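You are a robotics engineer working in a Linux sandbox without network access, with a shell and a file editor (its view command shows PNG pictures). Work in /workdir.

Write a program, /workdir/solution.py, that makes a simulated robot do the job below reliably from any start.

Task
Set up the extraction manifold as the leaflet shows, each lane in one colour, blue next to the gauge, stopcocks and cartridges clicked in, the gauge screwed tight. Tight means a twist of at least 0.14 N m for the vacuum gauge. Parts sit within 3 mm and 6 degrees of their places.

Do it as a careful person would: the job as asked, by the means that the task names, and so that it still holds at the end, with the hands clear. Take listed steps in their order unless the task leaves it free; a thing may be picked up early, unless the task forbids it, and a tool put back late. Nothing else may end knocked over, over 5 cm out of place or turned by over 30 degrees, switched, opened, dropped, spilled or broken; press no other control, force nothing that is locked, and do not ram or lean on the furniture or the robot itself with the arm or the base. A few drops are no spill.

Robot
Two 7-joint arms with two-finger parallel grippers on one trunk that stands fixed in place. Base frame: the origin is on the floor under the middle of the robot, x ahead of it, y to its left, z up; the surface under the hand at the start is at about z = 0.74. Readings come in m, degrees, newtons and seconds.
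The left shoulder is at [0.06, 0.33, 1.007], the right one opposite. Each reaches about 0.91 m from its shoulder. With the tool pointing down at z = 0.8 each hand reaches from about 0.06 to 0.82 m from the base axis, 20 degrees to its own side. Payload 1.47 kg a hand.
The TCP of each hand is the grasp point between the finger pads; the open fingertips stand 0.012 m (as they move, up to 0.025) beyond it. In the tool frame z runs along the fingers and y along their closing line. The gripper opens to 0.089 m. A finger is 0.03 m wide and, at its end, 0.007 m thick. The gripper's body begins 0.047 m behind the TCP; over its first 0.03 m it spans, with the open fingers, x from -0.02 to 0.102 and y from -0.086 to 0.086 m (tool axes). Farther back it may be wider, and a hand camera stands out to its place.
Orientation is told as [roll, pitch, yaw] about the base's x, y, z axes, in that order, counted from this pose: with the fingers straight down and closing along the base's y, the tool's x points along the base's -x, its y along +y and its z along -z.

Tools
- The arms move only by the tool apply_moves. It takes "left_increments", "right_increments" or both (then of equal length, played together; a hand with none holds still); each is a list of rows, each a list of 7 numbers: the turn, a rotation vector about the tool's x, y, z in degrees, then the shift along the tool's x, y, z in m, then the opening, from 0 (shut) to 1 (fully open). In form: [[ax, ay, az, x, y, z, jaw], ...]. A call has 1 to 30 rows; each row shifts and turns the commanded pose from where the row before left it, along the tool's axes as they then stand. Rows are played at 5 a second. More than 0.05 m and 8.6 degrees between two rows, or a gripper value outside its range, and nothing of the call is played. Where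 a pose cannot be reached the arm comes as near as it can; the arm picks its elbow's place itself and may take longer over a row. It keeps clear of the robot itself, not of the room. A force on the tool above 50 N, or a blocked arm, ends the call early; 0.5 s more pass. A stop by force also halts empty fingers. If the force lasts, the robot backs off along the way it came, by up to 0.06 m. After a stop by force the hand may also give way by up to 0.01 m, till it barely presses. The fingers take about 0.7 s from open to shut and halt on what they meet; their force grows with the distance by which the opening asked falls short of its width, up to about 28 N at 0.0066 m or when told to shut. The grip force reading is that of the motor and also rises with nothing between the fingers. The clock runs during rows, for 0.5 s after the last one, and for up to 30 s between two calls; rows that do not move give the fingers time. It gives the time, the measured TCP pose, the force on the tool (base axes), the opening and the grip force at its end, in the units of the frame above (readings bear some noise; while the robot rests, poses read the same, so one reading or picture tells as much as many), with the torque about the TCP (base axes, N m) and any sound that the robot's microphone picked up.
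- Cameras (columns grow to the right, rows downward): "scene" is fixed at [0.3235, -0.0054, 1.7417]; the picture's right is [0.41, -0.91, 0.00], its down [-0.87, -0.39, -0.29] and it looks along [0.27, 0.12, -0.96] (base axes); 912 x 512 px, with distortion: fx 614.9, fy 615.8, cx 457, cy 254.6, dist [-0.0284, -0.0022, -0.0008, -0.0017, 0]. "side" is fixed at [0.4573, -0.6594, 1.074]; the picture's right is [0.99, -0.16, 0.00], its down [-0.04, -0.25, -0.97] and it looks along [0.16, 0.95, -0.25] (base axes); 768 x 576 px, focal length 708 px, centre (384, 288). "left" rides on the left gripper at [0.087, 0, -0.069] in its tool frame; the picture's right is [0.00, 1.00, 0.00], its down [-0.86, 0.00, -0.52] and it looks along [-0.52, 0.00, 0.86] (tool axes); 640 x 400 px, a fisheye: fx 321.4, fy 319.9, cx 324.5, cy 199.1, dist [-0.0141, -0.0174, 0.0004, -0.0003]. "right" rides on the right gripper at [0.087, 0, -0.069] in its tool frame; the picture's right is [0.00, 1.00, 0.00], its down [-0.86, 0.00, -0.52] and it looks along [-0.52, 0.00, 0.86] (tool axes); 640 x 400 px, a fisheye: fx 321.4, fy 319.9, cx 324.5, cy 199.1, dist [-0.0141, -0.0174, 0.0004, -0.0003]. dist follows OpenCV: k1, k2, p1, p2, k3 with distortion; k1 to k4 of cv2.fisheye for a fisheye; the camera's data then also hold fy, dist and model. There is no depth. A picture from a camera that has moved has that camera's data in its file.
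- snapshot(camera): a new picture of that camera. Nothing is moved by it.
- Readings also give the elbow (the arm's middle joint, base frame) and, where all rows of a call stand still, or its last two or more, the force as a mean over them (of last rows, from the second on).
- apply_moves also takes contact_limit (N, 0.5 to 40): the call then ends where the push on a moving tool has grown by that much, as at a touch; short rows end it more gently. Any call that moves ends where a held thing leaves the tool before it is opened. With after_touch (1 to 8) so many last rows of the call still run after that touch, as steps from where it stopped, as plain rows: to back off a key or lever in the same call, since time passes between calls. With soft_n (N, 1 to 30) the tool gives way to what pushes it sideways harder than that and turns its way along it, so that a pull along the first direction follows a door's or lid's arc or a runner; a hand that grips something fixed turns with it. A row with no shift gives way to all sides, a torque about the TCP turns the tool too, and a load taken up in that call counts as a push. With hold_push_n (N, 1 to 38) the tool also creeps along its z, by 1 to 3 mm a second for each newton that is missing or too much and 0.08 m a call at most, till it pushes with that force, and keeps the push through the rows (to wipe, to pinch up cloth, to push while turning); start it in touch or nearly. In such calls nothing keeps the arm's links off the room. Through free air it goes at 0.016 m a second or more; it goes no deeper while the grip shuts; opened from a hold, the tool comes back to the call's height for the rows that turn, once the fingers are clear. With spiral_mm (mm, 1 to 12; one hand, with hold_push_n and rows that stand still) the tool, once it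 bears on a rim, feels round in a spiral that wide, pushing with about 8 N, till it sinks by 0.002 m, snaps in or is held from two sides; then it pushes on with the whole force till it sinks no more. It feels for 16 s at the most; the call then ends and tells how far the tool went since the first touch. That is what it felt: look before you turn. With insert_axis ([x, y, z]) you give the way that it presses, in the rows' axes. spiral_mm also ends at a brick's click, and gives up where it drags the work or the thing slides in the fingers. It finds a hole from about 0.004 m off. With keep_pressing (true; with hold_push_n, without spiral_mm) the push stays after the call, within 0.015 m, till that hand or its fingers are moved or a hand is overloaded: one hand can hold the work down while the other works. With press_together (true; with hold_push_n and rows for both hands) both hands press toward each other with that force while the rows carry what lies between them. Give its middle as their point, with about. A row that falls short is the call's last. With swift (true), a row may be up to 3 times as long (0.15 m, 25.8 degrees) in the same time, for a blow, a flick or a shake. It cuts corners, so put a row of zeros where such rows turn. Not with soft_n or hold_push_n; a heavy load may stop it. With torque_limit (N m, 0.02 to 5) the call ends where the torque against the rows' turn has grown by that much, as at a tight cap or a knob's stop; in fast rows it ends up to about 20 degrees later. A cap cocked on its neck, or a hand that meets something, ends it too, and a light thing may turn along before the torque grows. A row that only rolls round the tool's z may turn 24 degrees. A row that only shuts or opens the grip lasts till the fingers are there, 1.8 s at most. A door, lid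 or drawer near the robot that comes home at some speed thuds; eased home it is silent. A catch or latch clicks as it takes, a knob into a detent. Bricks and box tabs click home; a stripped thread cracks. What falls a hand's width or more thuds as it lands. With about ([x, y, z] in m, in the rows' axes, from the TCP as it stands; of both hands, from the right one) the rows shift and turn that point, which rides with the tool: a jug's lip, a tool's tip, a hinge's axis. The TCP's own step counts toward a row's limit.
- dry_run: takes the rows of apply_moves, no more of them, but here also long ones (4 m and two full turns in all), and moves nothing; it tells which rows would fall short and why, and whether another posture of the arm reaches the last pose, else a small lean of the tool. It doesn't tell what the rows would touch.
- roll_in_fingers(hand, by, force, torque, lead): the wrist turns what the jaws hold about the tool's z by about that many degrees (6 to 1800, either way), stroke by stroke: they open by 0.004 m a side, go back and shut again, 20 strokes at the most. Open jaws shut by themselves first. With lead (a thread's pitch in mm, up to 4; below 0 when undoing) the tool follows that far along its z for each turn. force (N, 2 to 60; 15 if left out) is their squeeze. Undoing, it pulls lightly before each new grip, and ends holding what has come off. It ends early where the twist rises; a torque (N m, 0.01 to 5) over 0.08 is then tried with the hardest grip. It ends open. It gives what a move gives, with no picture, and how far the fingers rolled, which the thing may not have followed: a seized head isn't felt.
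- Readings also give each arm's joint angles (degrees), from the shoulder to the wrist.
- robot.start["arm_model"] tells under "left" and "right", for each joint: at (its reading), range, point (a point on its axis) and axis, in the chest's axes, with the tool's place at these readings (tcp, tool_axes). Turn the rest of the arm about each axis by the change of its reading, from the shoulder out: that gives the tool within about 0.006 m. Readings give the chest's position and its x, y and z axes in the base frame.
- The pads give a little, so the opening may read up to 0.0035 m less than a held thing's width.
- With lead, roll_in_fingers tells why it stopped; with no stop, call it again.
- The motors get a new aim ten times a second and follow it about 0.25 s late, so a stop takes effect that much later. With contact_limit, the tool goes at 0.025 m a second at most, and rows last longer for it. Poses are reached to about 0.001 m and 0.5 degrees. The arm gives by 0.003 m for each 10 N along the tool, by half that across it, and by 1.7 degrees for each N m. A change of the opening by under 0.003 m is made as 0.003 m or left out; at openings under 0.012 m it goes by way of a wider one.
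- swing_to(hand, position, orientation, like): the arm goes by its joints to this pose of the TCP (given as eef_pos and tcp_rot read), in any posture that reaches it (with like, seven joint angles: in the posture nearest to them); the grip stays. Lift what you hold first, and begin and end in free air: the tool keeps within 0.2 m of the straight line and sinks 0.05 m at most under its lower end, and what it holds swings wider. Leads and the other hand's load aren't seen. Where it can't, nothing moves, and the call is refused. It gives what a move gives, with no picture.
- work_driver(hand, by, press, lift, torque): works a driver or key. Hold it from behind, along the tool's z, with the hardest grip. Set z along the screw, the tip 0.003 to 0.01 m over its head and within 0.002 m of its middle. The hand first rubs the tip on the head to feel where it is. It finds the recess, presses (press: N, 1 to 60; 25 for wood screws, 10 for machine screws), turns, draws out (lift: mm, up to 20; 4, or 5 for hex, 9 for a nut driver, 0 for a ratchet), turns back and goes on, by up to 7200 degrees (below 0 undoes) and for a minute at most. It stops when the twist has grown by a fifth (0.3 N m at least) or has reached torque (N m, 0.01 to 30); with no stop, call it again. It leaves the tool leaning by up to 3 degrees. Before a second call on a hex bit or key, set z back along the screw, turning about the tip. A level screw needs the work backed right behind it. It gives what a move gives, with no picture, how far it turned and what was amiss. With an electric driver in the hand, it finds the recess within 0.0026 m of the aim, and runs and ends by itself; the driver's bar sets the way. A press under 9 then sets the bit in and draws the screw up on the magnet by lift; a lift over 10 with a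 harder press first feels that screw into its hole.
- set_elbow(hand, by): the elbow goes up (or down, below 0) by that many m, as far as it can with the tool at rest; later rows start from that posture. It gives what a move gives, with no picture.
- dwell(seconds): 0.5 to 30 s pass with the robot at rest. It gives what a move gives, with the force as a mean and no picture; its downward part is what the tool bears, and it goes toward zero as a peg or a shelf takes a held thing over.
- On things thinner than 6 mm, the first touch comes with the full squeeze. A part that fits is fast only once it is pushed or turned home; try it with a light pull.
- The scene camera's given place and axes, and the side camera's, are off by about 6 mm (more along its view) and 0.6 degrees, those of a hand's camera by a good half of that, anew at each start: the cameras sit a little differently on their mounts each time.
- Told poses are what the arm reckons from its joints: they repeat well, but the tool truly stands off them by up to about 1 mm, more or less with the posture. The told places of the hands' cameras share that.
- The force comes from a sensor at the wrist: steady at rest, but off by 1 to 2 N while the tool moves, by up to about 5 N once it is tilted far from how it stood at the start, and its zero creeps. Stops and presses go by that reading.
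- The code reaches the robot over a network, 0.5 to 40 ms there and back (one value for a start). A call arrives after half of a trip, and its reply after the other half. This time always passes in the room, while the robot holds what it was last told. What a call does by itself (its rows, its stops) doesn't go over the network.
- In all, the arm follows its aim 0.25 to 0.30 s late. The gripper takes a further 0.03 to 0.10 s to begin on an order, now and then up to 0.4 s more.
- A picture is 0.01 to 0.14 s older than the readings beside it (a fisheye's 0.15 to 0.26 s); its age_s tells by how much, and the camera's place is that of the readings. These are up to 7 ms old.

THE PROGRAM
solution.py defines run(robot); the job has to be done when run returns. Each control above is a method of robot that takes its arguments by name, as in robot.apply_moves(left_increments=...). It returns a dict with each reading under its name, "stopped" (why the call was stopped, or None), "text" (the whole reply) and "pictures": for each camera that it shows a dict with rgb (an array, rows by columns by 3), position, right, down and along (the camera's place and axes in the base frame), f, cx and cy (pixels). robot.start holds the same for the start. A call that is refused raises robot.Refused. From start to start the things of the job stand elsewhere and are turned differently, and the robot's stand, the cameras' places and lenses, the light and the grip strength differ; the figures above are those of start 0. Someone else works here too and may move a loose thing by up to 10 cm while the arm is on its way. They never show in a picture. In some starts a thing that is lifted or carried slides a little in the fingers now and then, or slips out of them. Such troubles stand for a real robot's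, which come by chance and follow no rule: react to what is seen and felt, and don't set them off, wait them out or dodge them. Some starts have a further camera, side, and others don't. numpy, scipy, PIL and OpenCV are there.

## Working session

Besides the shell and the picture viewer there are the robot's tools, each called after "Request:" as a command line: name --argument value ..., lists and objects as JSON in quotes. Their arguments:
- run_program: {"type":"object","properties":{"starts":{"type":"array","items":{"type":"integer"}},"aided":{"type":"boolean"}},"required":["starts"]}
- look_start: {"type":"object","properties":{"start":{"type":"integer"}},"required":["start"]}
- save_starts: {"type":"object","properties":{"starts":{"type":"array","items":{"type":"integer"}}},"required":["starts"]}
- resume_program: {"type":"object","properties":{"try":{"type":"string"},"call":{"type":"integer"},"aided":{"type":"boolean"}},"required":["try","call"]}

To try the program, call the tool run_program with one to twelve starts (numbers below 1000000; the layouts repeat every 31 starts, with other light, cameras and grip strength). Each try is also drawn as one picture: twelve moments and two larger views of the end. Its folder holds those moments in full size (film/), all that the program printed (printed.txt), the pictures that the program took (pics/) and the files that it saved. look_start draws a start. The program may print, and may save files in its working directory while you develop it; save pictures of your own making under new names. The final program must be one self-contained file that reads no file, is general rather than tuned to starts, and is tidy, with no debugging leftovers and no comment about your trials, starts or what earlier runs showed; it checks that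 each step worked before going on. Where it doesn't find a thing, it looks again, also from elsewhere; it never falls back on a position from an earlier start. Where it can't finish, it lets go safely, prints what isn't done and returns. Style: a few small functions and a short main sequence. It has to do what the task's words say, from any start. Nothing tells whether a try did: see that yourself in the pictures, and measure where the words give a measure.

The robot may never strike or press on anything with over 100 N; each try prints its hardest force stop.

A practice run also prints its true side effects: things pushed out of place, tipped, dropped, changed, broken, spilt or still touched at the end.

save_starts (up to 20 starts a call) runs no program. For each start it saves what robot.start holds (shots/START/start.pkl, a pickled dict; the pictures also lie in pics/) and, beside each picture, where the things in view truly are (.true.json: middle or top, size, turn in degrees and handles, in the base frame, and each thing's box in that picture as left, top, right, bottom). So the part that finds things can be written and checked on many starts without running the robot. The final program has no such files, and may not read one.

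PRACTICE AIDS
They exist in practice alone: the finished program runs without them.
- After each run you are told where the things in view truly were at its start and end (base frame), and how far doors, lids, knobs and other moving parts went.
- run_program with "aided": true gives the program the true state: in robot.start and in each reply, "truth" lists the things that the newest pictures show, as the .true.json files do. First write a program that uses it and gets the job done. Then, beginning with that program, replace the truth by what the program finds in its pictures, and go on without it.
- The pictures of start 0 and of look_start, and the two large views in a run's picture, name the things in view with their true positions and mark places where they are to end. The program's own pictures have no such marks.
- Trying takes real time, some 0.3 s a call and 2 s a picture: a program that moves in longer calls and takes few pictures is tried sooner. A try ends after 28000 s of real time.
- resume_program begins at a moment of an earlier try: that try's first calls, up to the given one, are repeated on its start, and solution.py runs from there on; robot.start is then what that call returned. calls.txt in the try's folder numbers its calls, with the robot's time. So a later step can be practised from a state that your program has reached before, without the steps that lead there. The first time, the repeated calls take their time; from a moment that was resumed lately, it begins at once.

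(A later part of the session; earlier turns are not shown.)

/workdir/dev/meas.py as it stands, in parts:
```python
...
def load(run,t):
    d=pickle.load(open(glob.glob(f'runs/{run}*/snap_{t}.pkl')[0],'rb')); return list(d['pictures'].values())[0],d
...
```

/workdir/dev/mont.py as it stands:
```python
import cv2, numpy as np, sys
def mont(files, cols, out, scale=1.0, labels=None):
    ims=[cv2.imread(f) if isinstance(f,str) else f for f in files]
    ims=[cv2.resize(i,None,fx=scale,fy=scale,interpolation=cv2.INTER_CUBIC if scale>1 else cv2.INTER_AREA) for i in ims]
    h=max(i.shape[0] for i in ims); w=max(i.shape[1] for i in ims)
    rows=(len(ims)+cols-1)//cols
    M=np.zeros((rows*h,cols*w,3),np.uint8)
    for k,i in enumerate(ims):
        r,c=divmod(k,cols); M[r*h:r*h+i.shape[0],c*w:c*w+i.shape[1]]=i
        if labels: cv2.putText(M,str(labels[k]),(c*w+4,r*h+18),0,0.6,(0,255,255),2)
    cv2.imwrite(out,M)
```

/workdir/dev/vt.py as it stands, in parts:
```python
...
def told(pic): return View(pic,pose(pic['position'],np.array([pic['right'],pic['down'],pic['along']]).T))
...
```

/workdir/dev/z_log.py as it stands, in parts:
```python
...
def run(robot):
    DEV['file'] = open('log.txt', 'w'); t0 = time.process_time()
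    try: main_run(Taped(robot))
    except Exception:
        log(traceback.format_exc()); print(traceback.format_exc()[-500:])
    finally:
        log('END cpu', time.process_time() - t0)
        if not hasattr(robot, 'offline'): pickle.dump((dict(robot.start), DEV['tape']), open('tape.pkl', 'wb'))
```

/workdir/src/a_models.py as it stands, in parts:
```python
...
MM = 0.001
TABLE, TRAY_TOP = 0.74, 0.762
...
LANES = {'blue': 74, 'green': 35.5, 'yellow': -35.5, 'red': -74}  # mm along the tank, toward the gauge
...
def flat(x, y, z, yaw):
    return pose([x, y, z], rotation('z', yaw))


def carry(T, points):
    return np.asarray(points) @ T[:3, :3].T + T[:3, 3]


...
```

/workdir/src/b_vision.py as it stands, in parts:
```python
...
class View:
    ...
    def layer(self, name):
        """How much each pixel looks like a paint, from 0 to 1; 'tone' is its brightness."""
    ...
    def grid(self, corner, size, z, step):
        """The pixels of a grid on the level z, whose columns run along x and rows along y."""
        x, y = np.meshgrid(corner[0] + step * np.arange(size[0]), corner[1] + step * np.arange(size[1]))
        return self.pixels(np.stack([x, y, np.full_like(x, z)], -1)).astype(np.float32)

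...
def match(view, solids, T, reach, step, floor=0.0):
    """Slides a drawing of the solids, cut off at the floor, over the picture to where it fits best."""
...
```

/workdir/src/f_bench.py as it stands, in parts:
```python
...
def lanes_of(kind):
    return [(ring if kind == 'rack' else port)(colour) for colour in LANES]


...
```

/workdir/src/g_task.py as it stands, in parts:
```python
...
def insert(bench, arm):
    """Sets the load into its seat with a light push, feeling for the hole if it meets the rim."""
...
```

```bash
cd /workdir; cat src/e_plan.py src/f_bench.py
```

```text
# ---------------------------------------------------------------- planning

Plan = namedtuple('Plan', 'tool gap held cost')  # where the hand grips, how wide it opens, the thing's pose in it


class Relief:
    """The heights of all that stands on the bench."""
    CELL, SIZE = 1.5 * MM, (600, 860)

    def __init__(self, backdrop, things):
        heights = np.zeros_like(backdrop)
        solids = [points for thing in things for _, points in moved(thing.pose, thing.solids)]
        for points in sorted(solids, key=lambda points: points[:, 2].max()):
            hull = cv2.convexHull(np.int32((points[:, :2] - CORNER) / self.CELL * 16))
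            cv2.fillConvexPoly(heights, hull, points[:, 2].max(), cv2.LINE_8, 4)
        self.grown = {0: np.maximum(heights, backdrop)}

    def above(self, points, margin=0):
        """How far points lie over the relief, once that is widened by a margin (mm)."""
        if margin not in self.grown:
            disc = cv2.getStructuringElement(cv2.MORPH_ELLIPSE, (2 * round(margin * MM / self.CELL) + 1,) * 2)
            self.grown[margin] = cv2.dilate(self.grown[0], disc)
        col, row = (np.clip((points[..., k] - CORNER[k]) / self.CELL + 0.5, 0, self.SIZE[k] - 1).astype(int) for k in (0, 1))
        return points[..., 2] - self.grown[margin][row, col]

    def clearance(self, poses, points, margin):
        """For each pose, the least height over the relief of the points that ride with it."""
        batches = np.array_split(poses, len(poses) // 200 + 1)
        return np.hstack([self.above(points @ T[:, :3, :3].transpose(0, 2, 1) + T[:, None, :3, 3], margin).min(1) for T in batches])

    def lifted(self, tools, points, least=0.0):
        """The tool poses, raised until the points are well clear."""
        return shift(z=np.maximum(least, 0.02 - self.clearance(tools, points, 12)) / MM) @ tools

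    def hides(self, point, tools):
        """Whether something stands between a point and the hand's camera."""
        eyes = (tools @ CAMERA)[:, None, :3, 3]
        return self.above(point + np.linspace(0.05, 0.6, 20)[:, None] * (eyes - point)).min(1) < 0


def aimed(point, heading, tilt=0):
    """A tool at a point, fingers down, its camera toward the heading; a tilt raises the camera's side."""
    return pose(point) @ turn('z', np.add(heading, 180)) @ DOWN @ turn('y', tilt)


def grid(*axes):
    return [a.ravel() for a in np.meshgrid(*axes)]


def effort(arm, tools, gaps, relief):
    """How awkward it is to come down to each tool pose; infinite if out of reach, or if the hand would touch."""
    cost, gaps = np.full(len(tools), np.inf), np.broadcast_to(np.round(gaps, 3), len(tools))
    level = np.abs(tools[:, 2, 1]) < 0.1
    if level.any():
        cost[level] = (posture(arm.side, tools[level])[1] + posture(arm.side, shift(z=90) @ tools[level])[1]) / 2
    for gap in set(gaps[np.isfinite(cost)]):
        for margin, penalty in ((1.5, np.inf), (3, 2), (6, 1)):
            these = np.isfinite(cost) & (gaps == gap)
            cost[these] += np.where(relief.clearance(tools[these], hand_points(gap), margin) < MM, penalty, 0)
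    return cost


def detour(arm, tools):
    """A small cost for the way that the joints have to go."""
    return np.abs(posture(arm.side, tools)[0] - arm.read('joint angles')).max(-1) / 90


def legs(side, start, end):
    """The stops into which a swing by the joints is cut so that each leg keeps near its straight line."""
    way = forward(side, np.linspace(start, end, 21))[:, :3, 3]
    if norm(way - np.linspace(way[0], way[-1], 21), axis=-1).max() < 0.12 and way[:, 2].min() > way[[0, -1], 2].min() - 0.03:
        return [end]
    return legs(side, start, (start + end) / 2) + legs(side, (start + end) / 2, end)


def travel(arm, goal, relief):
    """Swings the arm to a pose in free air, by a way that clears the relief."""
    start, ((end,), (strain,)) = arm.read('joint angles'), posture(arm.side, goal[None])
    if np.isinf(strain):
        raise Trouble(f'a place is out of the {arm.name} arm\'s reach')
    for lift, lead in itertools.product((0, 3, 6, 10, 15, 22, 30), (0.5, 0.2, 0)):
        stops = [start + share * (end - start) - [0, lift, 0, 0, 0, 0, 0] for share in sorted({lead, 1 - lead}) if lift]
        pairs = list(itertools.pairwise([start, *stops, end]))
        way = forward(arm.side, np.vstack([np.linspace(a, b, 40) for a, b in pairs]))
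        clearance = relief.clearance(way, arm.points, 8)
        if clearance.min() > min(0.012, clearance[0] - MM):
            *stops, _ = [stop for a, b in pairs for stop in legs(arm.side, a, b)]
            for stop in stops:
                arm.swing(stop, forward(arm.side, stop[None])[0])
            return arm.swing(end, goal)
    raise Trouble(f'the {arm.name} arm finds no free way')


def rise(arm, relief):
    """Draws the hand straight up until it and its load are clear."""
    arm.move(relief.lifted(arm.tool[None], arm.points, 0.02)[0], step=0.015)


def hold_point(thing):
    """The point of a thing that the pads centre on, and how far they reach below it."""
    kind = KINDS[thing.kind]
    if thing.lying:
        return thing.at(kind.waist), kind.width / 2 * MM
    return thing.at(kind.top - 8 if thing.pose[2, 2] > 0 else 12), 8 * MM


def grasps(thing):
    """Ways to grip a thing from above: tool poses, openings, costs, and whether the thing then sits true."""
    point, below = hold_point(thing)
    body = np.vstack([points for _, points in moved(thing.pose, thing.solids[-1:] if thing.kind in ('rack', 'lid') else thing.solids)])
    along = bearing(thing.pose[:3, 2]) if thing.lying else bearing(thing.pose[:3, 0]) + (thing.twist or 0)
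    for angle, tilt, slide, room in itertools.product(range(0, 360, 15), range(-30, 61, 10), (0, -10, 10), (0.012, 0.006)):
        skew = abs(wrap(2 * angle)) / 2
        cost, true = abs(tilt) / 10 + abs(slide) / 4 + 1.5 * (room < 0.01), True
        if thing.lying:
            cost, true = cost + (4 if skew == 90 else skew / 10), skew == 0 and abs(tilt) <= 20
            if 45 < skew < 90:
                continue
        elif thing.kind == 'stopcock':
            cost += 0 if skew <= 15 else skew / 10 if skew <= 45 else np.inf
        elif thing.kind in ('rack', 'lid'):
            cost += (90 - skew) / 15 + 3 * abs(slide)
        elif thing.kind == 'gauge' and (tilt or slide):
            continue
        across = turn('z', along + angle)[:3, 1]
        span = (body - point) @ across
        gap = min(np.ptp(span) + room, OPEN)
        sin, cos = np.sin(np.radians(abs(tilt))), np.cos(np.radians(tilt))
        x = slide * MM - np.sign(tilt) * max(0.015 - below / (2 * sin + 1e-9), 0)
        depth = (below - (0.015 + np.sign(tilt) * x) * sin) / cos
        if abs(x) < 0.012 and depth > 0:
            reach = fingertip(np.ptp(span) if thing.lying else gap) - depth
            tool = aimed(point + across * (span.min() + span.max()) / 2, along + angle, tilt) @ pose([-x, 0, -reach])
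            yield tool, gap, cost, true


def in_hand(tool, thing, true):
    """The thing's pose in the tool's frame, once the fingers have centred it."""
    held = inv(tool) @ thing.pose
    return pose([0, -carry(inv(tool), hold_point(thing)[0])[1] * true, 0]) @ held


def release_gap(thing):
    return (KINDS[thing.kind].width + (12 if thing.kind != 'stopcock' else 8)) * MM


def choose_grasp(arm, thing, goals, relief, exact):
    """The easiest grasp with which the arm can also put the thing at one of the goals (poses and their costs)."""
    tools, gaps, costs, true = map(np.array, zip(*grasps(thing)))
    costs = np.where(true | (not exact), costs, np.inf)
    able = np.isfinite(costs)
    costs[able] += effort(arm, tools[able], gaps[able], relief) + detour(arm, tools[able])
    costs += 3 * relief.hides(thing.middle, shift(z=70) @ tools)
    plan = Plan(None, None, None, np.inf)
    for k in np.argsort(costs)[:120]:
        if costs[k] >= plan.cost:
            break
        held = in_hand(tools[k], thing, true[k])
        poses, extra = goals(held)
        total = costs[k] + np.min(extra + effort(arm, poses @ inv(held), release_gap(thing) if exact else gaps[k], relief))
        if total < plan.cost:
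            plan = Plan(tools[k], gaps[k], held, total)
    return plan


def free_spot(relief, arm, near, radius):
    """A free place on the bench in the arm's easy reach."""
    x, y = grid(np.arange(0.34, 0.75, 0.015), np.arange(-0.45, 0.5, 0.015))
    spots = np.stack([x, y, np.full_like(x, TABLE)], -1)
    rim = np.vstack([rod(None, 0, 0, r)[1][:24] for r in np.arange(radius, 0, -12)])
    cost = apart(spots, near) + 3 * np.maximum(np.abs(apart(spots, shoulder(arm.side)) - 0.53) - 0.07, 0)
    return spots[np.argmin(cost + 10 * (relief.clearance(pose(spots), rim, 9) < 0))]


# ---------------------------------------------------------------- what is known of the bench

def seat(kind, colour=None):
    """Where a thing belongs, in the tank's frame."""
    return shift(137 if kind == 'gauge' else LANES.get(colour, 0), 0, KINDS[kind].seat)


def lanes_of(kind):
    return [(ring if kind == 'rack' else port)(colour) for colour in LANES]


class Bench:
    def __init__(self, robot):
        self.robot, self.left, self.right = robot, Arm(robot, 'left'), Arm(robot, 'right')
        self.tank = self.tray = self.scene = None
        self.loose, self.fitted = [], []  # the poses of fitted things are in the tank's frame
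        self.backdrop = np.full(Relief.SIZE[::-1], TABLE - 0.004, np.float32)
        self.scene_error = np.zeros(3)

    def has(self, kind, colour=None):
        return any((thing.kind, thing.colour) == (kind, colour) for thing in self.fitted)

    def known(self, kind, colour=None):
        return max((t for t in self.loose if (t.kind, t.colour) == (kind, colour)), key=lambda t: t.score, default=None)

    def manifold(self):
        return [self.tank] + [replace(t, pose=self.tank.pose @ t.pose) for t in self.fitted] if self.tank else []

    def relief(self, without=()):
        things = [t for t in (self.tray, *self.loose) if t and t not in without]
        return Relief(self.backdrop, things + ([] if self.tank in without else self.manifold()))

    def stack(self, colour):
        """The solids that show in one lane of the manifold, in the tank's frame."""
        base, kinds = ('lid', PARTS[1:]) if self.has('lid') else ('rack', PARTS[:1])
        solids = moved(seat(base), (port if base == 'lid' else ring)(colour))
        return solids + [s for t in self.fitted if t.colour == colour and t.kind in kinds for s in moved(t.pose, t.solids)]

    def marks(self, kind):
        """The marks by which the seat for a kind of thing is measured."""
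        if not self.has('rack'):
            return [[foot] for foot in FEET] + [BRASS]
        if kind in PARTS:
            return [self.stack(colour) for colour in LANES if not self.has(kind, colour)]
        return [self.stack(colour) for colour in LANES] + [BRASS] * 2

    def park(self, arm):
        goal = aimed([0.33, 0.66 * arm.side, 1.0], 0)
        if apart(arm.tool[:3, 3], goal[:3, 3]) > 0.02:
            travel(arm, goal, self.relief())

    def use(self, arm):
        self.park(self.right if arm is self.left else self.left)
        return arm

    def survey(self):
        """Parks the arms and finds everything anew, roughly, in the scene picture."""
        self.park(self.left)
        self.park(self.right)
        picture = self.robot.snapshot(camera='scene')['pictures']['scene']
        axes = np.array([picture['right'], picture['down'], picture['along']]).T
        view = self.scene = View(picture, pose(picture['position'] - self.scene_error, axes))
        step, held = 1.5 * MM, [arm.load.kind for arm in (self.left, self.right) if arm.load]
        lanes = [solid for colour in LANES for solid in self.stack(colour)]
        tank = find_by_brass(view, BRASS + (lanes if self.has('rack') else FEET), step)
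        tray = find_tray(view, 2 * MM)
        if min(tank.score, tray.score) < 0.3:
            raise Trouble('the tank or the tray is not to be seen')
        self.tank, self.tray, self.loose = Thing('tank', None, tank.pose), Thing('tray', None, tray.pose), []
        for kind in ('rack', 'lid', 'gauge'):
            if not self.has(kind) and kind not in held:
                found = self.spot_large(view, kind, step)
                self.loose += [Thing(kind, None, found.pose, found.score)] * int(found.score > 0.4)
        self.backdrop = find_backdrop(view, [self.tray, *self.loose, *self.manifold()])
        self.observe(view, [0.6, 0], 0.5, 1.2 * MM)
        log('survey', *[f'{t}@{t.middle.round(3)}' for t in self.loose], f'tank {tank.score:.2f} tray {tray.score:.2f}')  #dev

    def spot_large(self, view, kind, step):
        if kind != 'gauge':
            return find_by_lanes(view, shape(kind), step)
        found = match(view, shape(kind), pose([*self.tray.pose[:2, 3], TRAY_TOP]), 0.13, 1.5 * MM)
        return match(view, shape(kind), found.pose, 3 * MM, step)

    def observe(self, view, centre, radius, step=0.7 * MM):
        """Updates the tray and the small parts near a place from a picture. Returns the parts seen."""
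        tray = swivel(view, self.tray.solids, self.tray.pose, 2, 1.5 * MM)
        if tray.score > 0.35:
            self.tray.pose = tray.pose
        for thing in self.manifold() + [t for t in self.loose if t.kind not in PARTS]:
            for colour in LANES:
                view.erase(colour, [solid for solid in moved(thing.pose, thing.solids) if solid[0] == colour])
        supports = [self.tray] + [t for t in self.manifold() if t.kind == 'lid']
        backdrop = Relief(self.backdrop, [])
        seen = find_parts(view, lambda p: apart(p, centre) < radius and backdrop.above(p) > -0.03, supports, step)
        for part in seen:
            part.score *= 1 if step < MM else 0.5
        self.loose = [old for old in self.loose if not any(same_patch(view, old, new) for new in seen)] + seen
        return seen

    def look_at(self, arm, point, ahead=0, height=90, headings=np.arange(0, 360, 15), costs=0, then=None):
        """Takes a picture with the point so many mm ahead of the tool toward the camera, and below it."""
        relief = self.relief()
        heading, tilt = grid(headings, [-20, -10, 0, 10, 20, 30, 40])
        tools = relief.lifted(aimed(point, heading, tilt) @ shift(-ahead, 0, -height), arm.points)
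        joints, strain = posture(arm.side, tools)
        way = np.abs(joints - (arm.read('joint angles') if then is None else then)).max(-1)
        cost = strain + np.abs(tilt) / 7 + way / 90 + np.resize(costs, len(tools)) + 20 * norm(tools[:, :3, 3] - point, axis=-1)
        cost += 4 * relief.hides(point + [0, 0, 0.01], tools)
        travel(arm, tools[np.argmin(cost)], relief)
        return arm.look()

    def calibrate(self, arm, thing, marks):
        """Measures how the hand's camera sits, from three sides of the rack's rings. Returns where they are."""
        T, centre = thing.pose, carry(thing.pose, [0, 0, marks[0][0][1][0, 2]])
        outward = bearing(centre - shoulder(arm.side))
        views = [self.look_at(arm, centre, 25, 110, outward + angle + np.array([-15, 0, 15])) for angle in (-100, 0, 100)]
        seen = [s for view in views for s in sightings(view, marks, T, 0.025)]
        T, mount, agreeing = adjust(seen, T, 0.2 * MM, 1)
        log('calibrate', arm.name, agreeing, len(seen), mount[:3, 3] / MM, Rotation.from_matrix(mount[:3, :3]).as_rotvec(degrees=True))  #dev
        if agreeing < max(8, len(seen) - 1):
            raise Trouble(f'the {arm.name} camera does not see the rack clearly')
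        arm.mount = arm.mount @ mount
        return T

    def measure(self, arm, kind=None, then=None):
        """Measures where the manifold stands, by the marks for a kind of thing. Returns the picture."""
        marks = self.marks(kind)
        for _ in range(3):
            T = self.tank.pose
            middle = np.mean([points.mean(0) for mark in marks for _, points in mark], 0)
            point = carry(T, [middle[0] / 2, 0, 0.12 if self.has('lid') else 0.06])
            angles = np.array([-120, -105, -90, -75, -60, 60, 75, 90, 105, 120])
            view = self.look_at(arm, point, 50, 70, bearing(T[:3, 0]) + angles, np.abs(np.abs(angles) - 90) / 10, then)
            seen = sightings(view, marks, T, 0.02 if self.has('rack') or self.tank.score == 0 else 0.008)
            T, _, agreeing = adjust(seen, T)
            log('measure', kind, agreeing, len(seen), len(marks), (inv(self.tank.pose) @ T)[:3, 3] / MM, check=('tank', T))  #dev
            if agreeing > len(marks) / 2:
                self.tank.pose = flat(*T[:2, 3], TABLE, bearing(T[:3, 0]))
                return view
            self.survey()
        raise Trouble('the manifold is not to be seen clearly')

    def sweep(self, arm, enough=lambda: False):
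        """Looks over the tray from both its ends, and at each part seen only roughly."""
        along = bearing(self.tray.pose[:3, 0])
        for end in (-1, 1):
            point = carry(self.tray.pose, [0.05 * end, 0, 0.04])
            self.observe(self.look_at(arm, point, -10, 150), point, 0.17)
        for part in [t for t in self.loose if t.kind in PARTS and t.score < 0.45]:
            if part in self.loose and not enough():
                self.loose.remove(part)
                self.observe(self.look_at(arm, part.middle), part.middle, 0.06)

    def find(self, arm, kind, colour):
        """Where a loose thing is. If that isn't known, it is looked for from several places."""
        if not self.known(kind, colour):
            self.survey()
            if kind in PARTS:
                self.sweep(arm)
        places = self.scene.spots(colour, TRAY_TOP, 8) if colour else []
        places += [carry(self.tray.pose, [x, y, 0.04]) for x in (-0.06, 0.06) for y in (-0.06, 0.06)] * bool(colour)
        for point in places:
            if not self.known(kind, colour) and Relief(self.backdrop, []).above(point) > 0 and apart(point, shoulder(arm.side)) < 0.9:
                self.observe(self.look_at(arm, point), point, 0.1)
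        if not self.known(kind, colour):
            raise Trouble(f'{Thing(kind, colour)} is not to be found')
        return self.known(kind, colour)

    def confirm(self, view, thing):
        """The thing as a close picture shows it, or None if it isn't there."""
        self.loose.remove(thing)
        if thing.kind in PARTS:
            seen = [t for t in self.observe(view, view.onto(thing.middle, TRAY_TOP + 0.01), 0.07)
                    if (t.kind, t.colour) == (thing.kind, thing.colour)]
            return max(seen, key=lambda t: t.score, default=None)
        if thing.kind == 'gauge':
            score, T, _ = match(view, thing.solids, match(view, thing.solids, thing.pose, 0.03, MM).pose, 2 * MM, 0.4 * MM)
        else:
            marks = lanes_of(thing.kind)
            T, _, agreeing = adjust(sightings(view, marks, thing.pose, 0.025), thing.pose)
            score, T = (agreeing > 2) * 1.0, flat(*T[:2, 3], TABLE, bearing(T[:3, 0]))
        if score > 0.5:
            self.loose.append(replace(thing, pose=T, score=score))
            return self.loose[-1]


def same_patch(view, old, new):
    """Whether two sightings of one colour lie at the same spot of a picture."""
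    return old.colour == new.colour and apart(view.onto(old.middle, new.middle[2]), new.middle) < 0.014
```

```bash
cd /workdir; cat src/g_task.py; cat dev/replay.py dev/pics.py
```

```text
# ---------------------------------------------------------------- the job

def seats(bench, thing):
    """The poses in which a thing may be fitted, as a function of how it is held, with their costs."""
    T = bench.tank.pose @ seat(thing.kind, thing.colour)
    spins = np.arange(0, 360, 10) if thing.kind not in ('rack', 'lid') else np.zeros(1)

    def goals(held):
        if thing.kind != 'stopcock':
            return T @ turn('z', spins), 0
        return T @ turn('z', spins), np.abs(wrap(spins + handle_in(held, thing) + 90)) / 60
    return goals


def handle_in(held, stopcock):
    """Where a stopcock's handle points once it is gripped; fingers that close across its axis roll it upward."""
    return bearing(-held[2, :2]) if abs(held[2, 2]) < 0.5 else stopcock.twist or 0


def clearings(bench, arm, thing, relief):
    """The poses in which a thing may be put down for a better grip, in the same form as its seats."""
    spot = free_spot(relief, arm, thing.middle, 55 if thing.kind in PARTS else 125)
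    yaws = np.arange(0, 360, 20)
    if thing.kind not in PARTS:
        return lambda held: (pose(spot) @ turn('z', yaws), 0)
    yaw, roll = grid(yaws, [0] if thing.lying else np.arange(0, 360, 15))
    lying = pose([*spot[:2], 0]) @ turn('z', yaw) @ laid(thing.kind, TABLE) @ shift(z=-KINDS[thing.kind].top / 2)
    return lambda held: (lying @ turn('z', roll), np.abs(wrap(yaw - bearing(spot - shoulder(bench.right.side)))) / 40)


def plan_for(bench, arm, thing):
    """An arm, a grasp and the goals for a thing: its seats if they can be reached, or else a clear place."""
    relief = bench.relief([thing])
    goals = seats(bench, thing)
    plan = choose_grasp(arm, thing, goals, relief, True)
    if plan.cost < 16:
        return arm, plan, None
    for helper in sorted((bench.left, bench.right), key=lambda other: other is not arm) if thing.kind != 'gauge' else ():
        goals = clearings(bench, helper, thing, relief)
        aside = choose_grasp(helper, thing, goals, relief, False)
        if aside.cost < plan.cost - 4:
            return helper, aside, goals
    if np.isinf(plan.cost):
        raise Trouble(f'{thing} cannot be gripped where it is')
    return arm, plan, None


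def grip(bench, arm, thing, plan):
    """Comes down on a thing, grips it, and lifts it clear."""
    relief, touch = bench.relief([thing]), thing.lying and plan.gap < 0.04
    arm.gap = plan.gap
    arm.move(pose([0, 0, arm.tool[2, 3] - plan.tool[2, 3]]) @ plan.tool)
    arm.move(shift(z=-2 if touch else 1) @ plan.tool, step=0.005, contact_limit=2.5 if touch else 4)
    miss = arm.tool[:3, 3] - plan.tool[:3, 3]
    log('descended', miss / MM, arm.reply['stopped'])  #dev
    if miss[2] > 4 * MM:
        rise(arm, bench.relief())
        raise Trouble(f'the fingers met something on their way to {thing}')
    width = arm.grip(0)
    log('gripped', thing, width, plan.gap)  #dev
    if width < (KINDS[thing.kind].width - 4.5) * MM:
        arm.grip(plan.gap)
        rise(arm, bench.relief())
        raise Trouble(f'the fingers missed {thing}')
    bench.loose.remove(thing)
    arm.load = replace(thing, pose=pose(-miss @ plan.tool[:3, :3] * [1, 0, 1]) @ plan.held)
    arm.source = arm.tool
    rise(arm, relief)


def put_down(bench, arm, tool, gap):
    """Lowers the load to a tool pose, or until it rests, and lets go."""
    relief = bench.relief()
    travel(arm, relief.lifted(tool[None], arm.points)[0], relief)
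    arm.move(shift(z=-3) @ tool, step=0.005, contact_limit=3)
    thing, arm.load = replace(arm.load, pose=tool @ arm.load.pose, twist=None), None
    arm.grip(gap)
    bench.loose.append(thing)
    rise(arm, bench.relief())


def take(bench, arm, kind, colour):
    """Picks a thing up with a grip that lets it be fitted, moving it to a clear place first if need be."""
    for _ in range(8):
        thing = bench.find(arm, kind, colour)
        hand, plan, goals = plan_for(bench, arm, thing)
        relief = bench.relief()
        bench.use(hand).gap = plan.gap
        travel(hand, relief.lifted(plan.tool[None], hand_points(round(plan.gap, 3)), 0.05)[0], relief)
        hidden = bench.relief([thing]).hides(thing.middle, hand.tool[None])[0]
        seen = bench.confirm(hand.look(), thing)
        log('hover', thing, plan.cost, hidden, seen and (seen.score, (seen.middle - thing.middle) / MM, seen.twist), check=seen)  #dev
        if hidden and not seen:
            bench.loose.append(seen := thing)
        if not seen:
            continue
        mover, closer, goals = plan_for(bench, arm, seen)
        way = inv(plan.tool) @ closer.tool
        log('plan', mover.name, closer.cost, 'aside' if goals else 'direct', closer.gap, closer.tool[:3, 0], closer.tool[:3, 2])  #dev
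        if mover is hand and norm(way[:3, 3]) < 0.025 and np.trace(way[:3, :3]) > 2.7:
            grip(bench, hand, seen, closer)
            if not goals:
                return
            poses, costs = goals(hand.load.pose)
            tools = poses @ inv(hand.load.pose)
            costs = costs + effort(hand, tools, closer.gap, bench.relief()) + detour(hand, tools)
            put_down(bench, hand, tools[np.argmin(costs)], closer.gap)
    raise Trouble(f'{Thing(kind, colour)} could not be picked up')


def seat_pose(bench, arm):
    """The easiest tool pose with which the load sits in its seat."""
    poses, costs = seats(bench, arm.load)(arm.load.pose)
    tools = poses @ inv(arm.load.pose)
    costs = costs + effort(arm, tools, release_gap(arm.load), bench.relief()) + detour(arm, tools)
    if np.isinf(costs.min()):
        raise Trouble(f'the seat of {arm.load} cannot be reached')
    return tools[np.argmin(costs)]


def check_hold(arm, view):
    """Measures how the rack or the lid hangs in the fingers."""
    T = arm.tool @ arm.load.pose
    T, _, agreeing = adjust(sightings(view, lanes_of(arm.load.kind), T, 0.015), T, 5 * MM)
    log('in hand', agreeing, (inv(arm.load.pose) @ inv(arm.tool) @ T)[:3, 3] / MM, wrap(bearing(T[:3, 0]) - bearing((arm.tool @ arm.load.pose)[:3, 0])))  #dev
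    if agreeing > 2:
        arm.load.pose = inv(arm.tool) @ T


def insert(bench, arm):
    """Sets the load into its seat with a light push, feeling for the hole if it meets the rim."""
    thing, entry = arm.load, KINDS[arm.load.kind].entry
    for _ in range(3):
        view = bench.measure(arm, thing.kind, posture(arm.side, seat_pose(bench, arm)[None])[0][0])
        if thing.kind in ('rack', 'lid'):
            check_hold(arm, view)
        tool, relief = seat_pose(bench, arm), bench.relief()
        travel(arm, relief.lifted(tool[None], arm.points)[0], relief)
        arm.rest(1)
        arm.move(shift(z=entry + 6) @ tool, step=0.005, contact_limit=4)
        log('above', (arm.tool - tool)[:3, 3] / MM, arm.reply['stopped'], check='held')  #dev
        arm.move(shift(z=-6) @ tool, step=0.002 if entry < 20 else 0.004, contact_limit=4)
        short = (arm.tool[2, 3] - tool[2, 3]) / MM
        log('lowered', (arm.tool - tool)[:3, 3] / MM, arm.reply['stopped'], arm.read('ft_force'), arm.heard)  #dev
        if short > 3.5:
            arm.rest(hold_push_n=8, spiral_mm=4, insert_axis=(-arm.tool[2, :3]).tolist())
            log('spiral', (arm.tool - tool)[:3, 3] / MM, arm.reply['stopped'], arm.read('ft_force'), arm.heard)  #dev
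            short = (arm.tool[2, 3] - tool[2, 3]) / MM
        if short < 3.5:
            return
        rise(arm, relief)
    raise Trouble(f'{thing} does not go into its seat')


def click(arm):
    """Presses the held part home. Returns whether it was heard to click."""
    for force in (24, 32):
        if 'snap' not in arm.heard:
            arm.move(shift(z=-force / 2) @ arm.tool, step=0.001, contact_limit=force)
            log('press', arm.tool[:3, 3], arm.reply['stopped'], arm.read('ft_force'), arm.heard)  #dev
    return 'snap' in arm.heard


def let_go(bench, arm):
    """Leaves the load in its seat."""
    thing, arm.load = arm.load, None
    arm.grip(release_gap(thing))
    bench.fitted.append(Thing(thing.kind, thing.colour, seat(thing.kind, thing.colour)))
    rise(arm, bench.relief())


def turn_handle(bench, arm, colour, facing):
    """Grips a stopcock that rests in its port from above and turns its handle away from the hose barb."""
    stopcock = bench.fitted[-1]
    for _ in range(6):
        T = bench.tank.pose @ stopcock.pose
        yaw, angles = bearing(T[:3, 0]), np.arange(-30, 31, 15)
        view = bench.look_at(arm, carry(T, [0, 0, 0.01]), 0, 65, yaw + facing + angles, np.abs(angles) / 15)
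        seen = find_handle(view, replace(stopcock, pose=match(view, stopcock.solids + PORT_BELOW(colour), T, 0.012, 0.5 * MM).pose), PORT_BELOW(colour))
        log('handle', facing, seen.twist, seen.score, (seen.pose - T)[:3, 3] / MM, check=seen)  #dev
        if seen.score < 0.5:
            raise Trouble(f'{stopcock} does not stand in its port')
        facing = seen.twist
        if abs(wrap(yaw + facing - bearing(arm.tool[:3, 0]))) > 50:
            continue
        skew, spin = grid([0, -10, 10, -20, 20, 180], wrap(-90 - facing) * np.array([1, 0.5]))
        start = aimed(seen.at(8 + fingertip(0.02) / MM), yaw + facing + skew)
        end = start @ turn('z', -spin)
        relief = Relief(bench.backdrop, bench.manifold()[:-1])
        winding = np.abs(posture(arm.side, end)[0] - posture(arm.side, start)[0]).max(-1) > np.abs(spin) + 20
        cost = effort(arm, start, 0.02, relief) + effort(arm, end, 0.02, relief) + np.minimum(np.abs(skew), 20) / 10
        k = np.argmin(cost + 50 * winding + 20 * (np.arange(12) > 5))
        log('turn', skew[k], spin[k], cost)  #dev
        arm.gap = 0.02
        travel(arm, relief.lifted(start[k][None], hand_points(0.02), 0.03)[0], bench.relief())
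        arm.rest(1)
        arm.move(start[k], step=0.005, contact_limit=4)
        if abs(arm.grip(0) - 0.013) > 0.003:
            raise Trouble(f'the fingers missed {stopcock}')
        if abs(spin[k]) > 2:
            arm.move(arm.tool @ turn('z', -spin[k]))
        facing += spin[k]
        if abs(spin[k]) < 40 and k < 6:
            return
        arm.grip(0.02)
        rise(arm, bench.relief())
    raise Trouble(f'the handle of {stopcock} could not be turned')


def PORT_BELOW(colour):
    return [rod(colour, -8, -0.5, 7.5)]


def tighten(arm):
    for _ in range(4):
        stopped = arm.call('roll_in_fingers', hand=arm.name, by=720, force=25, torque=0.2, lead=1.0)
        log('roll', stopped, arm.tool[:3, 3])  #dev
        if stopped and 'torque asked' in stopped:
            return
    raise Trouble('the gauge does not get tight')


def fit(bench, kind, colour=None):
    arm = bench.use(bench.left if kind in ('rack', 'lid') else bench.right)
    take(bench, arm, kind, colour)
    arm.heard = ''
    insert(bench, arm)
    if kind == 'gauge':
        load, arm.load = arm.load, None
        tighten(arm)
        arm.load = load
    if kind == 'cartridge':
        log('clicked', click(arm))  #dev
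    facing = kind == 'stopcock' and bearing((inv(bench.tank.pose) @ arm.tool @ arm.load.pose)[:3, 0]) + handle_in(arm.load.pose, arm.load)
    let_go(bench, arm)
    if kind == 'stopcock':
        turn_handle(bench, arm, colour, facing)
        log('clicked', click(arm))  #dev
        arm.grip(0.02)
        rise(arm, bench.relief())
    log('FITTED', kind, colour, check=Thing(kind, colour, bench.tank.pose @ seat(kind, colour)))  #dev


def work_poses(tank):
    """Tool poses that the right hand needs at a tank: upright over both ends, and level from a side at both ends."""
    yaw = bearing(tank[:3, 0])
    upright = [[aimed(carry(tank, [x, 0, 0.17]), yaw + angle) for angle in range(0, 360, 90)] for x in (-0.074, 0.137)]
    level = [[aimed(carry(tank, [x, 0, 0.136]), yaw + angle, 90) @ shift(z=-19) for angle in (-100, -80, 80, 100)]
             for x in (-0.074, 0.074)]
    return np.array(upright + level)


def tank_route(bench):
    """The shifts by which the tank goes, in one or two straight legs, to where both arms work on it with ease."""
    T, relief = bench.tank.pose, bench.relief([bench.tank])
    x, y = grid(np.arange(-0.45, 0.1, 0.015), np.arange(-0.3, 0.3, 0.015))
    ways = np.stack([x, y, 0 * x], -1)
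    ways = ways[T[0, 3] + x > 0.36]
    body = outline(bench.tank)

    def free(shifts, margin):
        return relief.clearance(pose(shifts) @ T, body, margin) > 0

    def straight(a, b):
        line = np.linspace(a, b, 25)
        return np.all(free(line, 6) | (norm(line, axis=-1) < 0.012))

    ways = np.vstack([np.zeros(3), ways[free(ways, 9)]])
    tools = pose(ways)[:, None, None] @ work_poses(T)
    cost = effort(bench.right, tools.reshape(-1, 4, 4), 0.026, relief).reshape(tools.shape[:3]).min(-1).sum(-1)
    reach = [apart(ways + T[:3, 3], shoulder(side)) for side in (-1, 1)]
    cost += 30 * np.maximum(reach[0] - 0.56, 0) + 60 * np.maximum(reach[1] - 0.6, 0) + 2 * ~free(ways, 30)
    cost += 3 * norm(ways, axis=-1) + 3 * np.any(ways, axis=-1)
    starts = [way for way in ways[1::5] if straight(np.zeros(3), way)]
    for goal in ways[np.argsort(cost)[:np.isfinite(cost).sum()]]:
        log('tank goal', goal + T[:3, 3], cost.min(), cost[0])  #dev
        if not goal.any() or straight(np.zeros(3), goal):
            return [goal] * bool(goal.any())
        for via in sorted(starts, key=lambda via: norm(via) + norm(goal - via))[:40]:
            if straight(via, goal):
                return [via, goal]
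    raise Trouble('there is no free place for the tank')


def bring_near(bench):
    """Draws the tank by one of its long walls to where both arms reach it."""
    arm = bench.use(bench.left)
    bench.measure(arm)
    route = tank_route(bench)
    if not route:
        return
    T, relief, gap = bench.tank.pose, bench.relief(), 0.019
    side, heading, tilt = grid([-1, 1], [0, 180], [-20, -10, 0, 10, 20])
    walls = carry(T, np.outer(side, [0, 0.0386, 0]) + [0, 0, 0.085])
    tools = aimed(walls, bearing(T[:3, 0]) + heading, tilt) @ shift(z=-8)
    cost = effort(arm, tools, gap, relief) + sum(posture(arm.side, pose(way) @ tools)[1] for way in route)
    cost += np.abs(tilt) / 5 + detour(arm, tools) - 3 * side * (T[:3, 1] @ route[0]) / norm(route[0])
    tool, arm.gap = tools[np.argmin(cost)], gap
    travel(arm, relief.lifted(tool[None], arm.points)[0], relief)
    arm.rest(1)
    arm.move(tool, step=0.005, contact_limit=4)
    if arm.tool[2, 3] > tool[2, 3] + 5 * MM or not 0.004 < arm.grip(0) < 0.01:
        raise Trouble('the fingers missed the wall of the tank')
    for way in [np.zeros(3)] + route:
        arm.move(pose(way + [0, 0, 0.008]) @ tool, step=0.012)
        log('drag', arm.tool[:3, 3], arm.read('ft_force'), arm.read('grip_width'), arm.reply['stopped'])  #dev
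    arm.move(pose(route[-1]) @ tool, step=0.002)
    arm.grip(gap)
    bench.tank.pose = pose(route[-1]) @ T
    rise(arm, bench.relief())
    bench.measure(arm)


def run(robot):
    bench = Bench(robot)
    bench.survey()
    rack = bench.find(bench.left, 'rack', None)
    T = bench.calibrate(bench.left, rack, lanes_of('rack'))
    bench.scene_error = (rack.pose - T)[:3, 3] * [1, 1, 0]
    for thing in (bench.tank, bench.tray, *bench.loose):
        thing.pose = pose(-bench.scene_error) @ thing.pose
    fit(bench, 'rack')
    bring_near(bench)
    bench.tank.pose = bench.calibrate(bench.use(bench.right), bench.tank, bench.marks('tube'))
    bench.sweep(bench.right)
    for colour in LANES:
        fit(bench, 'tube', colour)
    fit(bench, 'lid')
    fit(bench, 'gauge')
    for kind, colour in itertools.product(('stopcock', 'cartridge'), LANES):
        fit(bench, kind, colour)
    bench.park(bench.right)
"""replay(run): runs the current sources on a recorded tape (as long as the calls stay the same)."""
import sys,glob,pickle,os
sys.path.insert(0,'/workdir/dev')
from mont import mont
for f in sorted(glob.glob('/workdir/src/[a-y]_*.py'))+['/workdir/dev/z_log.py']: exec(compile(open(f).read(),f,'exec'))
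class End(BaseException): pass
class Tape:
    offline=True
    class Refused(Exception): pass
    def __init__(s,run,stop=None):
        s.start,s.tape=pickle.load(open(glob.glob(f'/workdir/runs/{run}*/tape.pkl')[0],'rb')); s.i=0; s.stop=stop
    def __getattr__(s,name):
        def call(**kw):
            if s.i>=len(s.tape) or s.i==s.stop: raise End()
            n,k,r=s.tape[s.i]; s.i+=1
            if n!=name: print('DIVERGED at',s.i,n,name); raise End()
            if isinstance(r,str): raise s.Refused(r)
            return r
        return call
VIEWS=[]; BENCH=[]
_vi=View.__init__
def _init(s,*a): _vi(s,*a); VIEWS.append(s); s.truth=dict(DEV['truth'])
View.__init__=_init
_bi=Bench.__init__
def _binit(s,*a): _bi(s,*a); BENCH.append(s)
Bench.__init__=_binit
def replay(run,stop=None,quiet=True):
    DEV['file']=open('/tmp/replay.log','w') if quiet else sys.stdout
    try: main_run(Taped(Tape(run,stop)))
    except End: return sys.exc_info()[2]
    except Exception: print(traceback.format_exc()[-400:]); return sys.exc_info()[2]
def frame(tb,name):
    out=None
    while tb:
        if tb.tb_frame.f_code.co_name==name: out=tb.tb_frame.f_locals
        tb=tb.tb_next
    return out
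def draw(v,things,scale=1):
    im=cv2.resize(v.picture['rgb'][...,::-1],None,fx=scale,fy=scale,interpolation=cv2.INTER_CUBIC)
    for t in things:
        for p,pts in (moved(t.pose,t.solids) if isinstance(t,Thing) else t):
            if p is None: continue
            uv=(v.pixels(pts)+0.5)*scale-0.5
            cv2.polylines(im,[cv2.convexHull(np.int32(uv*16))],True,(255,0,255),1,cv2.LINE_AA,4)
    return im
def relief_image(r):
    h=np.uint8(np.clip((r.grown[0]-0.736)/0.15,0,1)**0.5*255); return cv2.applyColorMap(h.T[::-1,::-1].copy(),cv2.COLORMAP_VIRIDIS)
import sys,glob,pickle; sys.path.insert(0,'/workdir/dev')
from mont import *
start,tape=pickle.load(open(glob.glob(f'/workdir/runs/{sys.argv[1]}*/tape.pkl')[0],'rb'))
P=[None]+[list(r['pictures'].values())[0]['rgb'][...,::-1] for n,k,r in tape if n=='snapshot']
ids=[int(a) for a in sys.argv[2].split(',')]
mont([cv2.resize(P[i],(640,400)) if P[i].shape[0]>400 else P[i].copy() for i in ids],int(sys.argv[3]) if len(sys.argv)>3 else 3,'/workdir/view/a.png',float(sys.argv[4]) if len(sys.argv)>4 else 0.75,ids)
```

```bash
cd /workdir; ls runs/011_start0/pics; cat runs/011_start0/calls.txt | cut -c1-160; cat runs/011_start0/printed.txt; cat dev/mont.py; ls runs/010_start28 runs/008_start1; sed -n 1,40p dev/vt.py
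```

```text
000_left.json
000_left.png
000_right.json
000_right.png
000_scene.json
000_scene.png
000_side.json
000_side.png
004_scene.json
004_scene.png
008_left.json
008_left.png
011_left.json
011_left.png
015_left.json
015_left.png
1 2.9 s swing_to
2 6.2 s swing_to
3 6.2 s snapshot
4 11.8 s swing_to
5 12.7 s apply_moves
6 12.7 s snapshot
7 14.9 s swing_to
8 15.8 s apply_moves
9 15.8 s snapshot
10 18.6 s swing_to
11 19.5 s apply_moves
12 19.5 s snapshot
Traceback (most recent call last):
  File "solution.py", line 1349, in run
    try: main_run(Taped(robot))
         ~~~~~~~~^^^^^^^^^^^^^^
  File "solution.py", line 1294, in run
    T = bench.calibrate(bench.left, rack, lanes_of('rack'))
  File "solution.py", line 906, in calibrate
    raise Trouble(f'the {arm.name} camera does not see the rack clearly')
<run_path>.Trouble: the left camera does not see the rack clearly

import cv2, numpy as np, sys
def mont(files, cols, out, scale=1.0, labels=None):
    ims=[cv2.imread(f) if isinstance(f,str) else f for f in files]
    ims=[cv2.resize(i,None,fx=scale,fy=scale,interpolation=cv2.INTER_CUBIC if scale>1 else cv2.INTER_AREA) for i in ims]
    h=max(i.shape[0] for i in ims); w=max(i.shape[1] for i in ims)
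    rows=(len(ims)+cols-1)//cols
    M=np.zeros((rows*h,cols*w,3),np.uint8)
    for k,i in enumerate(ims):
        r,c=divmod(k,cols); M[r*h:r*h+i.shape[0],c*w:c*w+i.shape[1]]=i
        if labels: cv2.putText(M,str(labels[k]),(c*w+4,r*h+18),0,0.6,(0,255,255),2)
    cv2.imwrite(out,M)
runs/008_start1:
calls.txt
film
film.png
pics
printed.txt
snap_lid.pkl
snap_rack0.pkl
snap_rack1.pkl
snap_rack2.pkl
snap_scene.pkl
snap_tank0.pkl
snap_tank1.pkl
snap_tray0.pkl
snap_tray1.pkl
snap_tray2.pkl
snap_tray3.pkl
solution.py

runs/010_start28:
calls.txt
film
film.png
pics
printed.txt
snap_g_held.pkl
snap_g_hover.pkl
snap_g_in.pkl
snap_g_out.pkl
snap_g_pre.pkl
snap_gc0.pkl
snap_gs_a.pkl
snap_gs_c.pkl
snap_gs_d.pkl
snap_gs_f.pkl
snap_lenheld.pkl
snap_y_held.pkl
snap_y_hover.pkl
snap_y_in.pkl
snap_y_out.pkl
snap_y_pre.pkl
snap_ys0.pkl
snap_ys1.pkl
snap_ys2.pkl
snap_ys3.pkl
solution.py
import pickle,glob,sys,time
sys.path.insert(0,'dev')
from mont import mont
for f in sorted(glob.glob('/workdir/src/[a-y]_*.py')): exec(compile(open(f).read(),f,'exec'))
np.set_printoptions(precision=2,suppress=True,linewidth=170)
NOM=pose([0.087,0,-0.069],np.array([[0,1,0],[-0.8557,0,-0.5175],[-0.5175,0,0.8557]]).T)
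def told(pic): return View(pic,pose(pic['position'],np.array([pic['right'],pic['down'],pic['along']]).T))
def snap(run,t,mount=np.eye(4)):
    d=pickle.load(open(glob.glob(f'/workdir/runs/{run}/snap_{t}.pkl')[0],'rb')); cam,pic=list(d['pictures'].items())[0]
    v=View(pic,pose(d['p'],d['R'])@NOM@mount) if cam in('left','right') else told(pic)
    v.truth={x['name']:x for x in d.get('truth',[])}; v.tool=pose(d['p'],d['R']); return v
def draw(v,things,scale=1):
    im=cv2.resize(v.picture['rgb'][...,::-1],None,fx=scale,fy=scale,interpolation=cv2.INTER_CUBIC)
    for solids,T in things:
        for p,pts in solids:
            uv=(v.pixels(carry(T,pts))+0.5)*scale-0.5
            cv2.polylines(im,[cv2.convexHull(np.int32(uv*16))],True,(255,0,255),1,cv2.LINE_AA,4)
    return im
```

```bash
cd /workdir; sed -i "s/if not hasattr(robot, 'offline'):/if type(robot).__name__ != 'Tape':/" dev/z_log.py; python3 -c "
import sys; sys.path.insert(0,'dev')
from mont import *
mont(['runs/011_start0/pics/%s_left.png'%n for n in ('008','011','015')],3,'view/a.png',0.8)"
```

```text
(no output)
```

View /workdir/view/a.png

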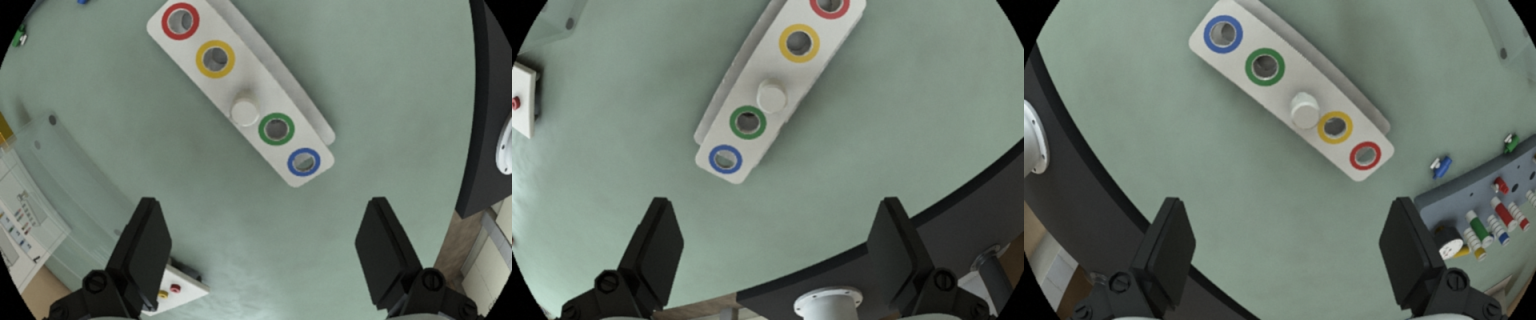

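```bash
cd /workdir; cat > dev/u11.py <<'E'
from vt import *
import json
for n in ('008','011','015'):
    pic=json.load(open(f'runs/011_start0/pics/{n}_left.json')); pic['rgb']=cv2.imread(f'runs/011_start0/pics/{n}_left.png')[...,::-1].copy()
    v=told(pic)
    tr=[t for t in json.load(open(glob.glob('shots/0/pics/*scene.true.json')[0])) ] if n=='008' else tr
    if isinstance(tr,dict): print(tr.keys())
    t=[x for x in tr if x['name']=='tube rack'][0]
    T=flat(0.431,0.196,TABLE,t['yaw'])
    print(t['centre'],t['yaw'])
    for mark in lanes_of('rack'):
        a=match(v,mark,T,0.025,0.7*MM); f=match(v,mark,a.pose,1.5*MM,0.35*MM)
        print(n,mark[0][0],round(a.score,2),round(f.score,2),((f.pose-T)[:3,3]/MM).round(1))
E
python3 dev/u11.py
```

```text
Traceback (most recent call last):
  File "/workdir/dev/u11.py", line 8, in <module>
    t=[x for x in tr if x['name']=='tube rack'][0]
                        ~^^^^^^^^
TypeError: string indices must be integers, not 'str'
```

```bash
cd /workdir; sed -i "s/    if isinstance(tr,dict): print(tr.keys())//; s/tr=\[t for t in json.load(open(glob.glob('shots\/0\/pics\/\*scene.true.json')\[0\])) \] if n=='008' else tr/tr=json.load(open(glob.glob('shots\/0\/pics\/*scene.true.json')[0])); tr=[v_ for v_ in tr.values() if isinstance(v_,list)][0]/" dev/u11.py; python3 dev/u11.py; head -c 600 shots/0/pics/*scene.true.json
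```

```text
[0.44, 0.191, 0.778] 114.0
008 blue 0.93 0.76 [ 6.5 -9.7  0. ]
008 green 0.95 0.9 [ 6.3 -9.6  0. ]
008 yellow 0.88 0.44 [ 6.5 -9.1  0. ]
008 red 0.88 0.43 [ 6.4 -9.6  0. ]
[0.44, 0.191, 0.778] 114.0
011 blue 0.91 0.8 [13.7 -9.4  0. ]
011 green 0.93 0.91 [13.4 -9.3  0. ]
011 yellow 0.92 0.59 [12.8 -8.9  0. ]
011 red 0.47 0.29 [12.1 -8.7  0. ]
[0.44, 0.191, 0.778] 114.0
015 blue 0.96 0.78 [14.  -0.6  0. ]
015 green 0.95 0.89 [13.7 -0.5  0. ]
015 yellow 0.86 0.41 [13.   0.5  0. ]
015 red 0.84 0.4 [12.8  0.5  0. ]
{"time_s": 0.0, "things": [{"name": "manifold tank", "centre": [0.683, 0.221, 0.795], "size": [0.246, 0.084, 0.111], "yaw": -73.0, "tilt": 0, "foot_top_z": [0.74, 0.851], "box": [335, 144, 489, 222]}, {"name": "tube rack", "centre": [0.44, 0.191, 0.778], "size": [0.183, 0.067, 0.076], "yaw": 114.0, "tilt": 0, "foot_top_z": [0.74, 0.816], "box": [311, 308, 428, 350]}, {"name": "manifold lid", "centre": [0.688, 0.467, 0.768], "size": [0.204, 0.088, 0.056], "yaw": 28.0, "tilt": 0, "foot_top_z": [0.74, 0.796], "box": [266, 85, 318, 193]}, {"name": "red collection tube", "centre": [0.685, -0.082, 0
```

```bash
cd /workdir; cat >> dev/u11.py <<'E'
ims=[]
for c in LANES:
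    T=flat(0.431+0.0135,0.196,TABLE,114)
    p=carry(T,[LANES[c]*MM,0,0.04]); g=v.grid(p[:2]-0.02,(200,200),p[2],0.0002)
    rgb=cv2.remap(v.picture['rgb'][...,::-1].copy(),g,None,cv2.INTER_CUBIC); L=cv2.remap(v.layer(c),g,None,cv2.INTER_LINEAR)
    L=cv2.cvtColor(np.uint8(L*255),cv2.COLOR_GRAY2BGR)
    for im in (rgb,L):
        for r in (13.2,10.2): cv2.circle(im,(100,100),int(r*5),(255,0,255),1)
    ims+=[rgb,L]
mont(ims,8,'view/a.png')
E
python3 dev/u11.py >/dev/null
```

```text
(no output)
```

View /workdir/view/a.png

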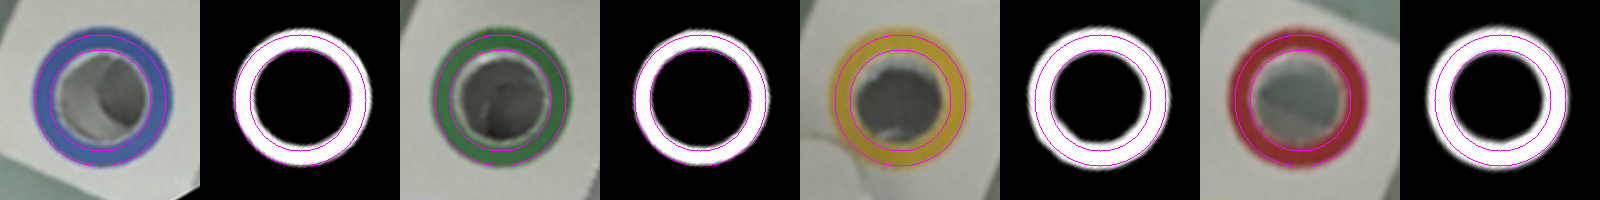

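```bash
cd /workdir; python3 - <<'E'
import json,glob,collections
c=collections.Counter(); ex={}
for s in range(31):
    d=json.load(open(glob.glob(f'shots/{s}/pics/*scene.true.json')[0]))
    for t in d['things']:
        c[t['name']]+=1; ex[t['name']]=t['size']
print({k:(v,ex[k]) for k,v in c.items() if not any(x in k for x in('red','blue','green','yellow'))})
import sys; sys.path.insert(0,'dev')
from mont import *
mont([glob.glob(f'shots/{s}/pics/*_scene.png')[0] for s in (0,1,2,3,4,5)],3,'view/a.png',0.62,[0,1,2,3,4,5])
E
```

```text
{'manifold tank': (31, [0.246, 0.084, 0.111]), 'tube rack': (31, [0.183, 0.067, 0.076]), 'manifold lid': (31, [0.204, 0.088, 0.056]), 'vacuum gauge': (31, [0.042, 0.042, 0.036])}
```

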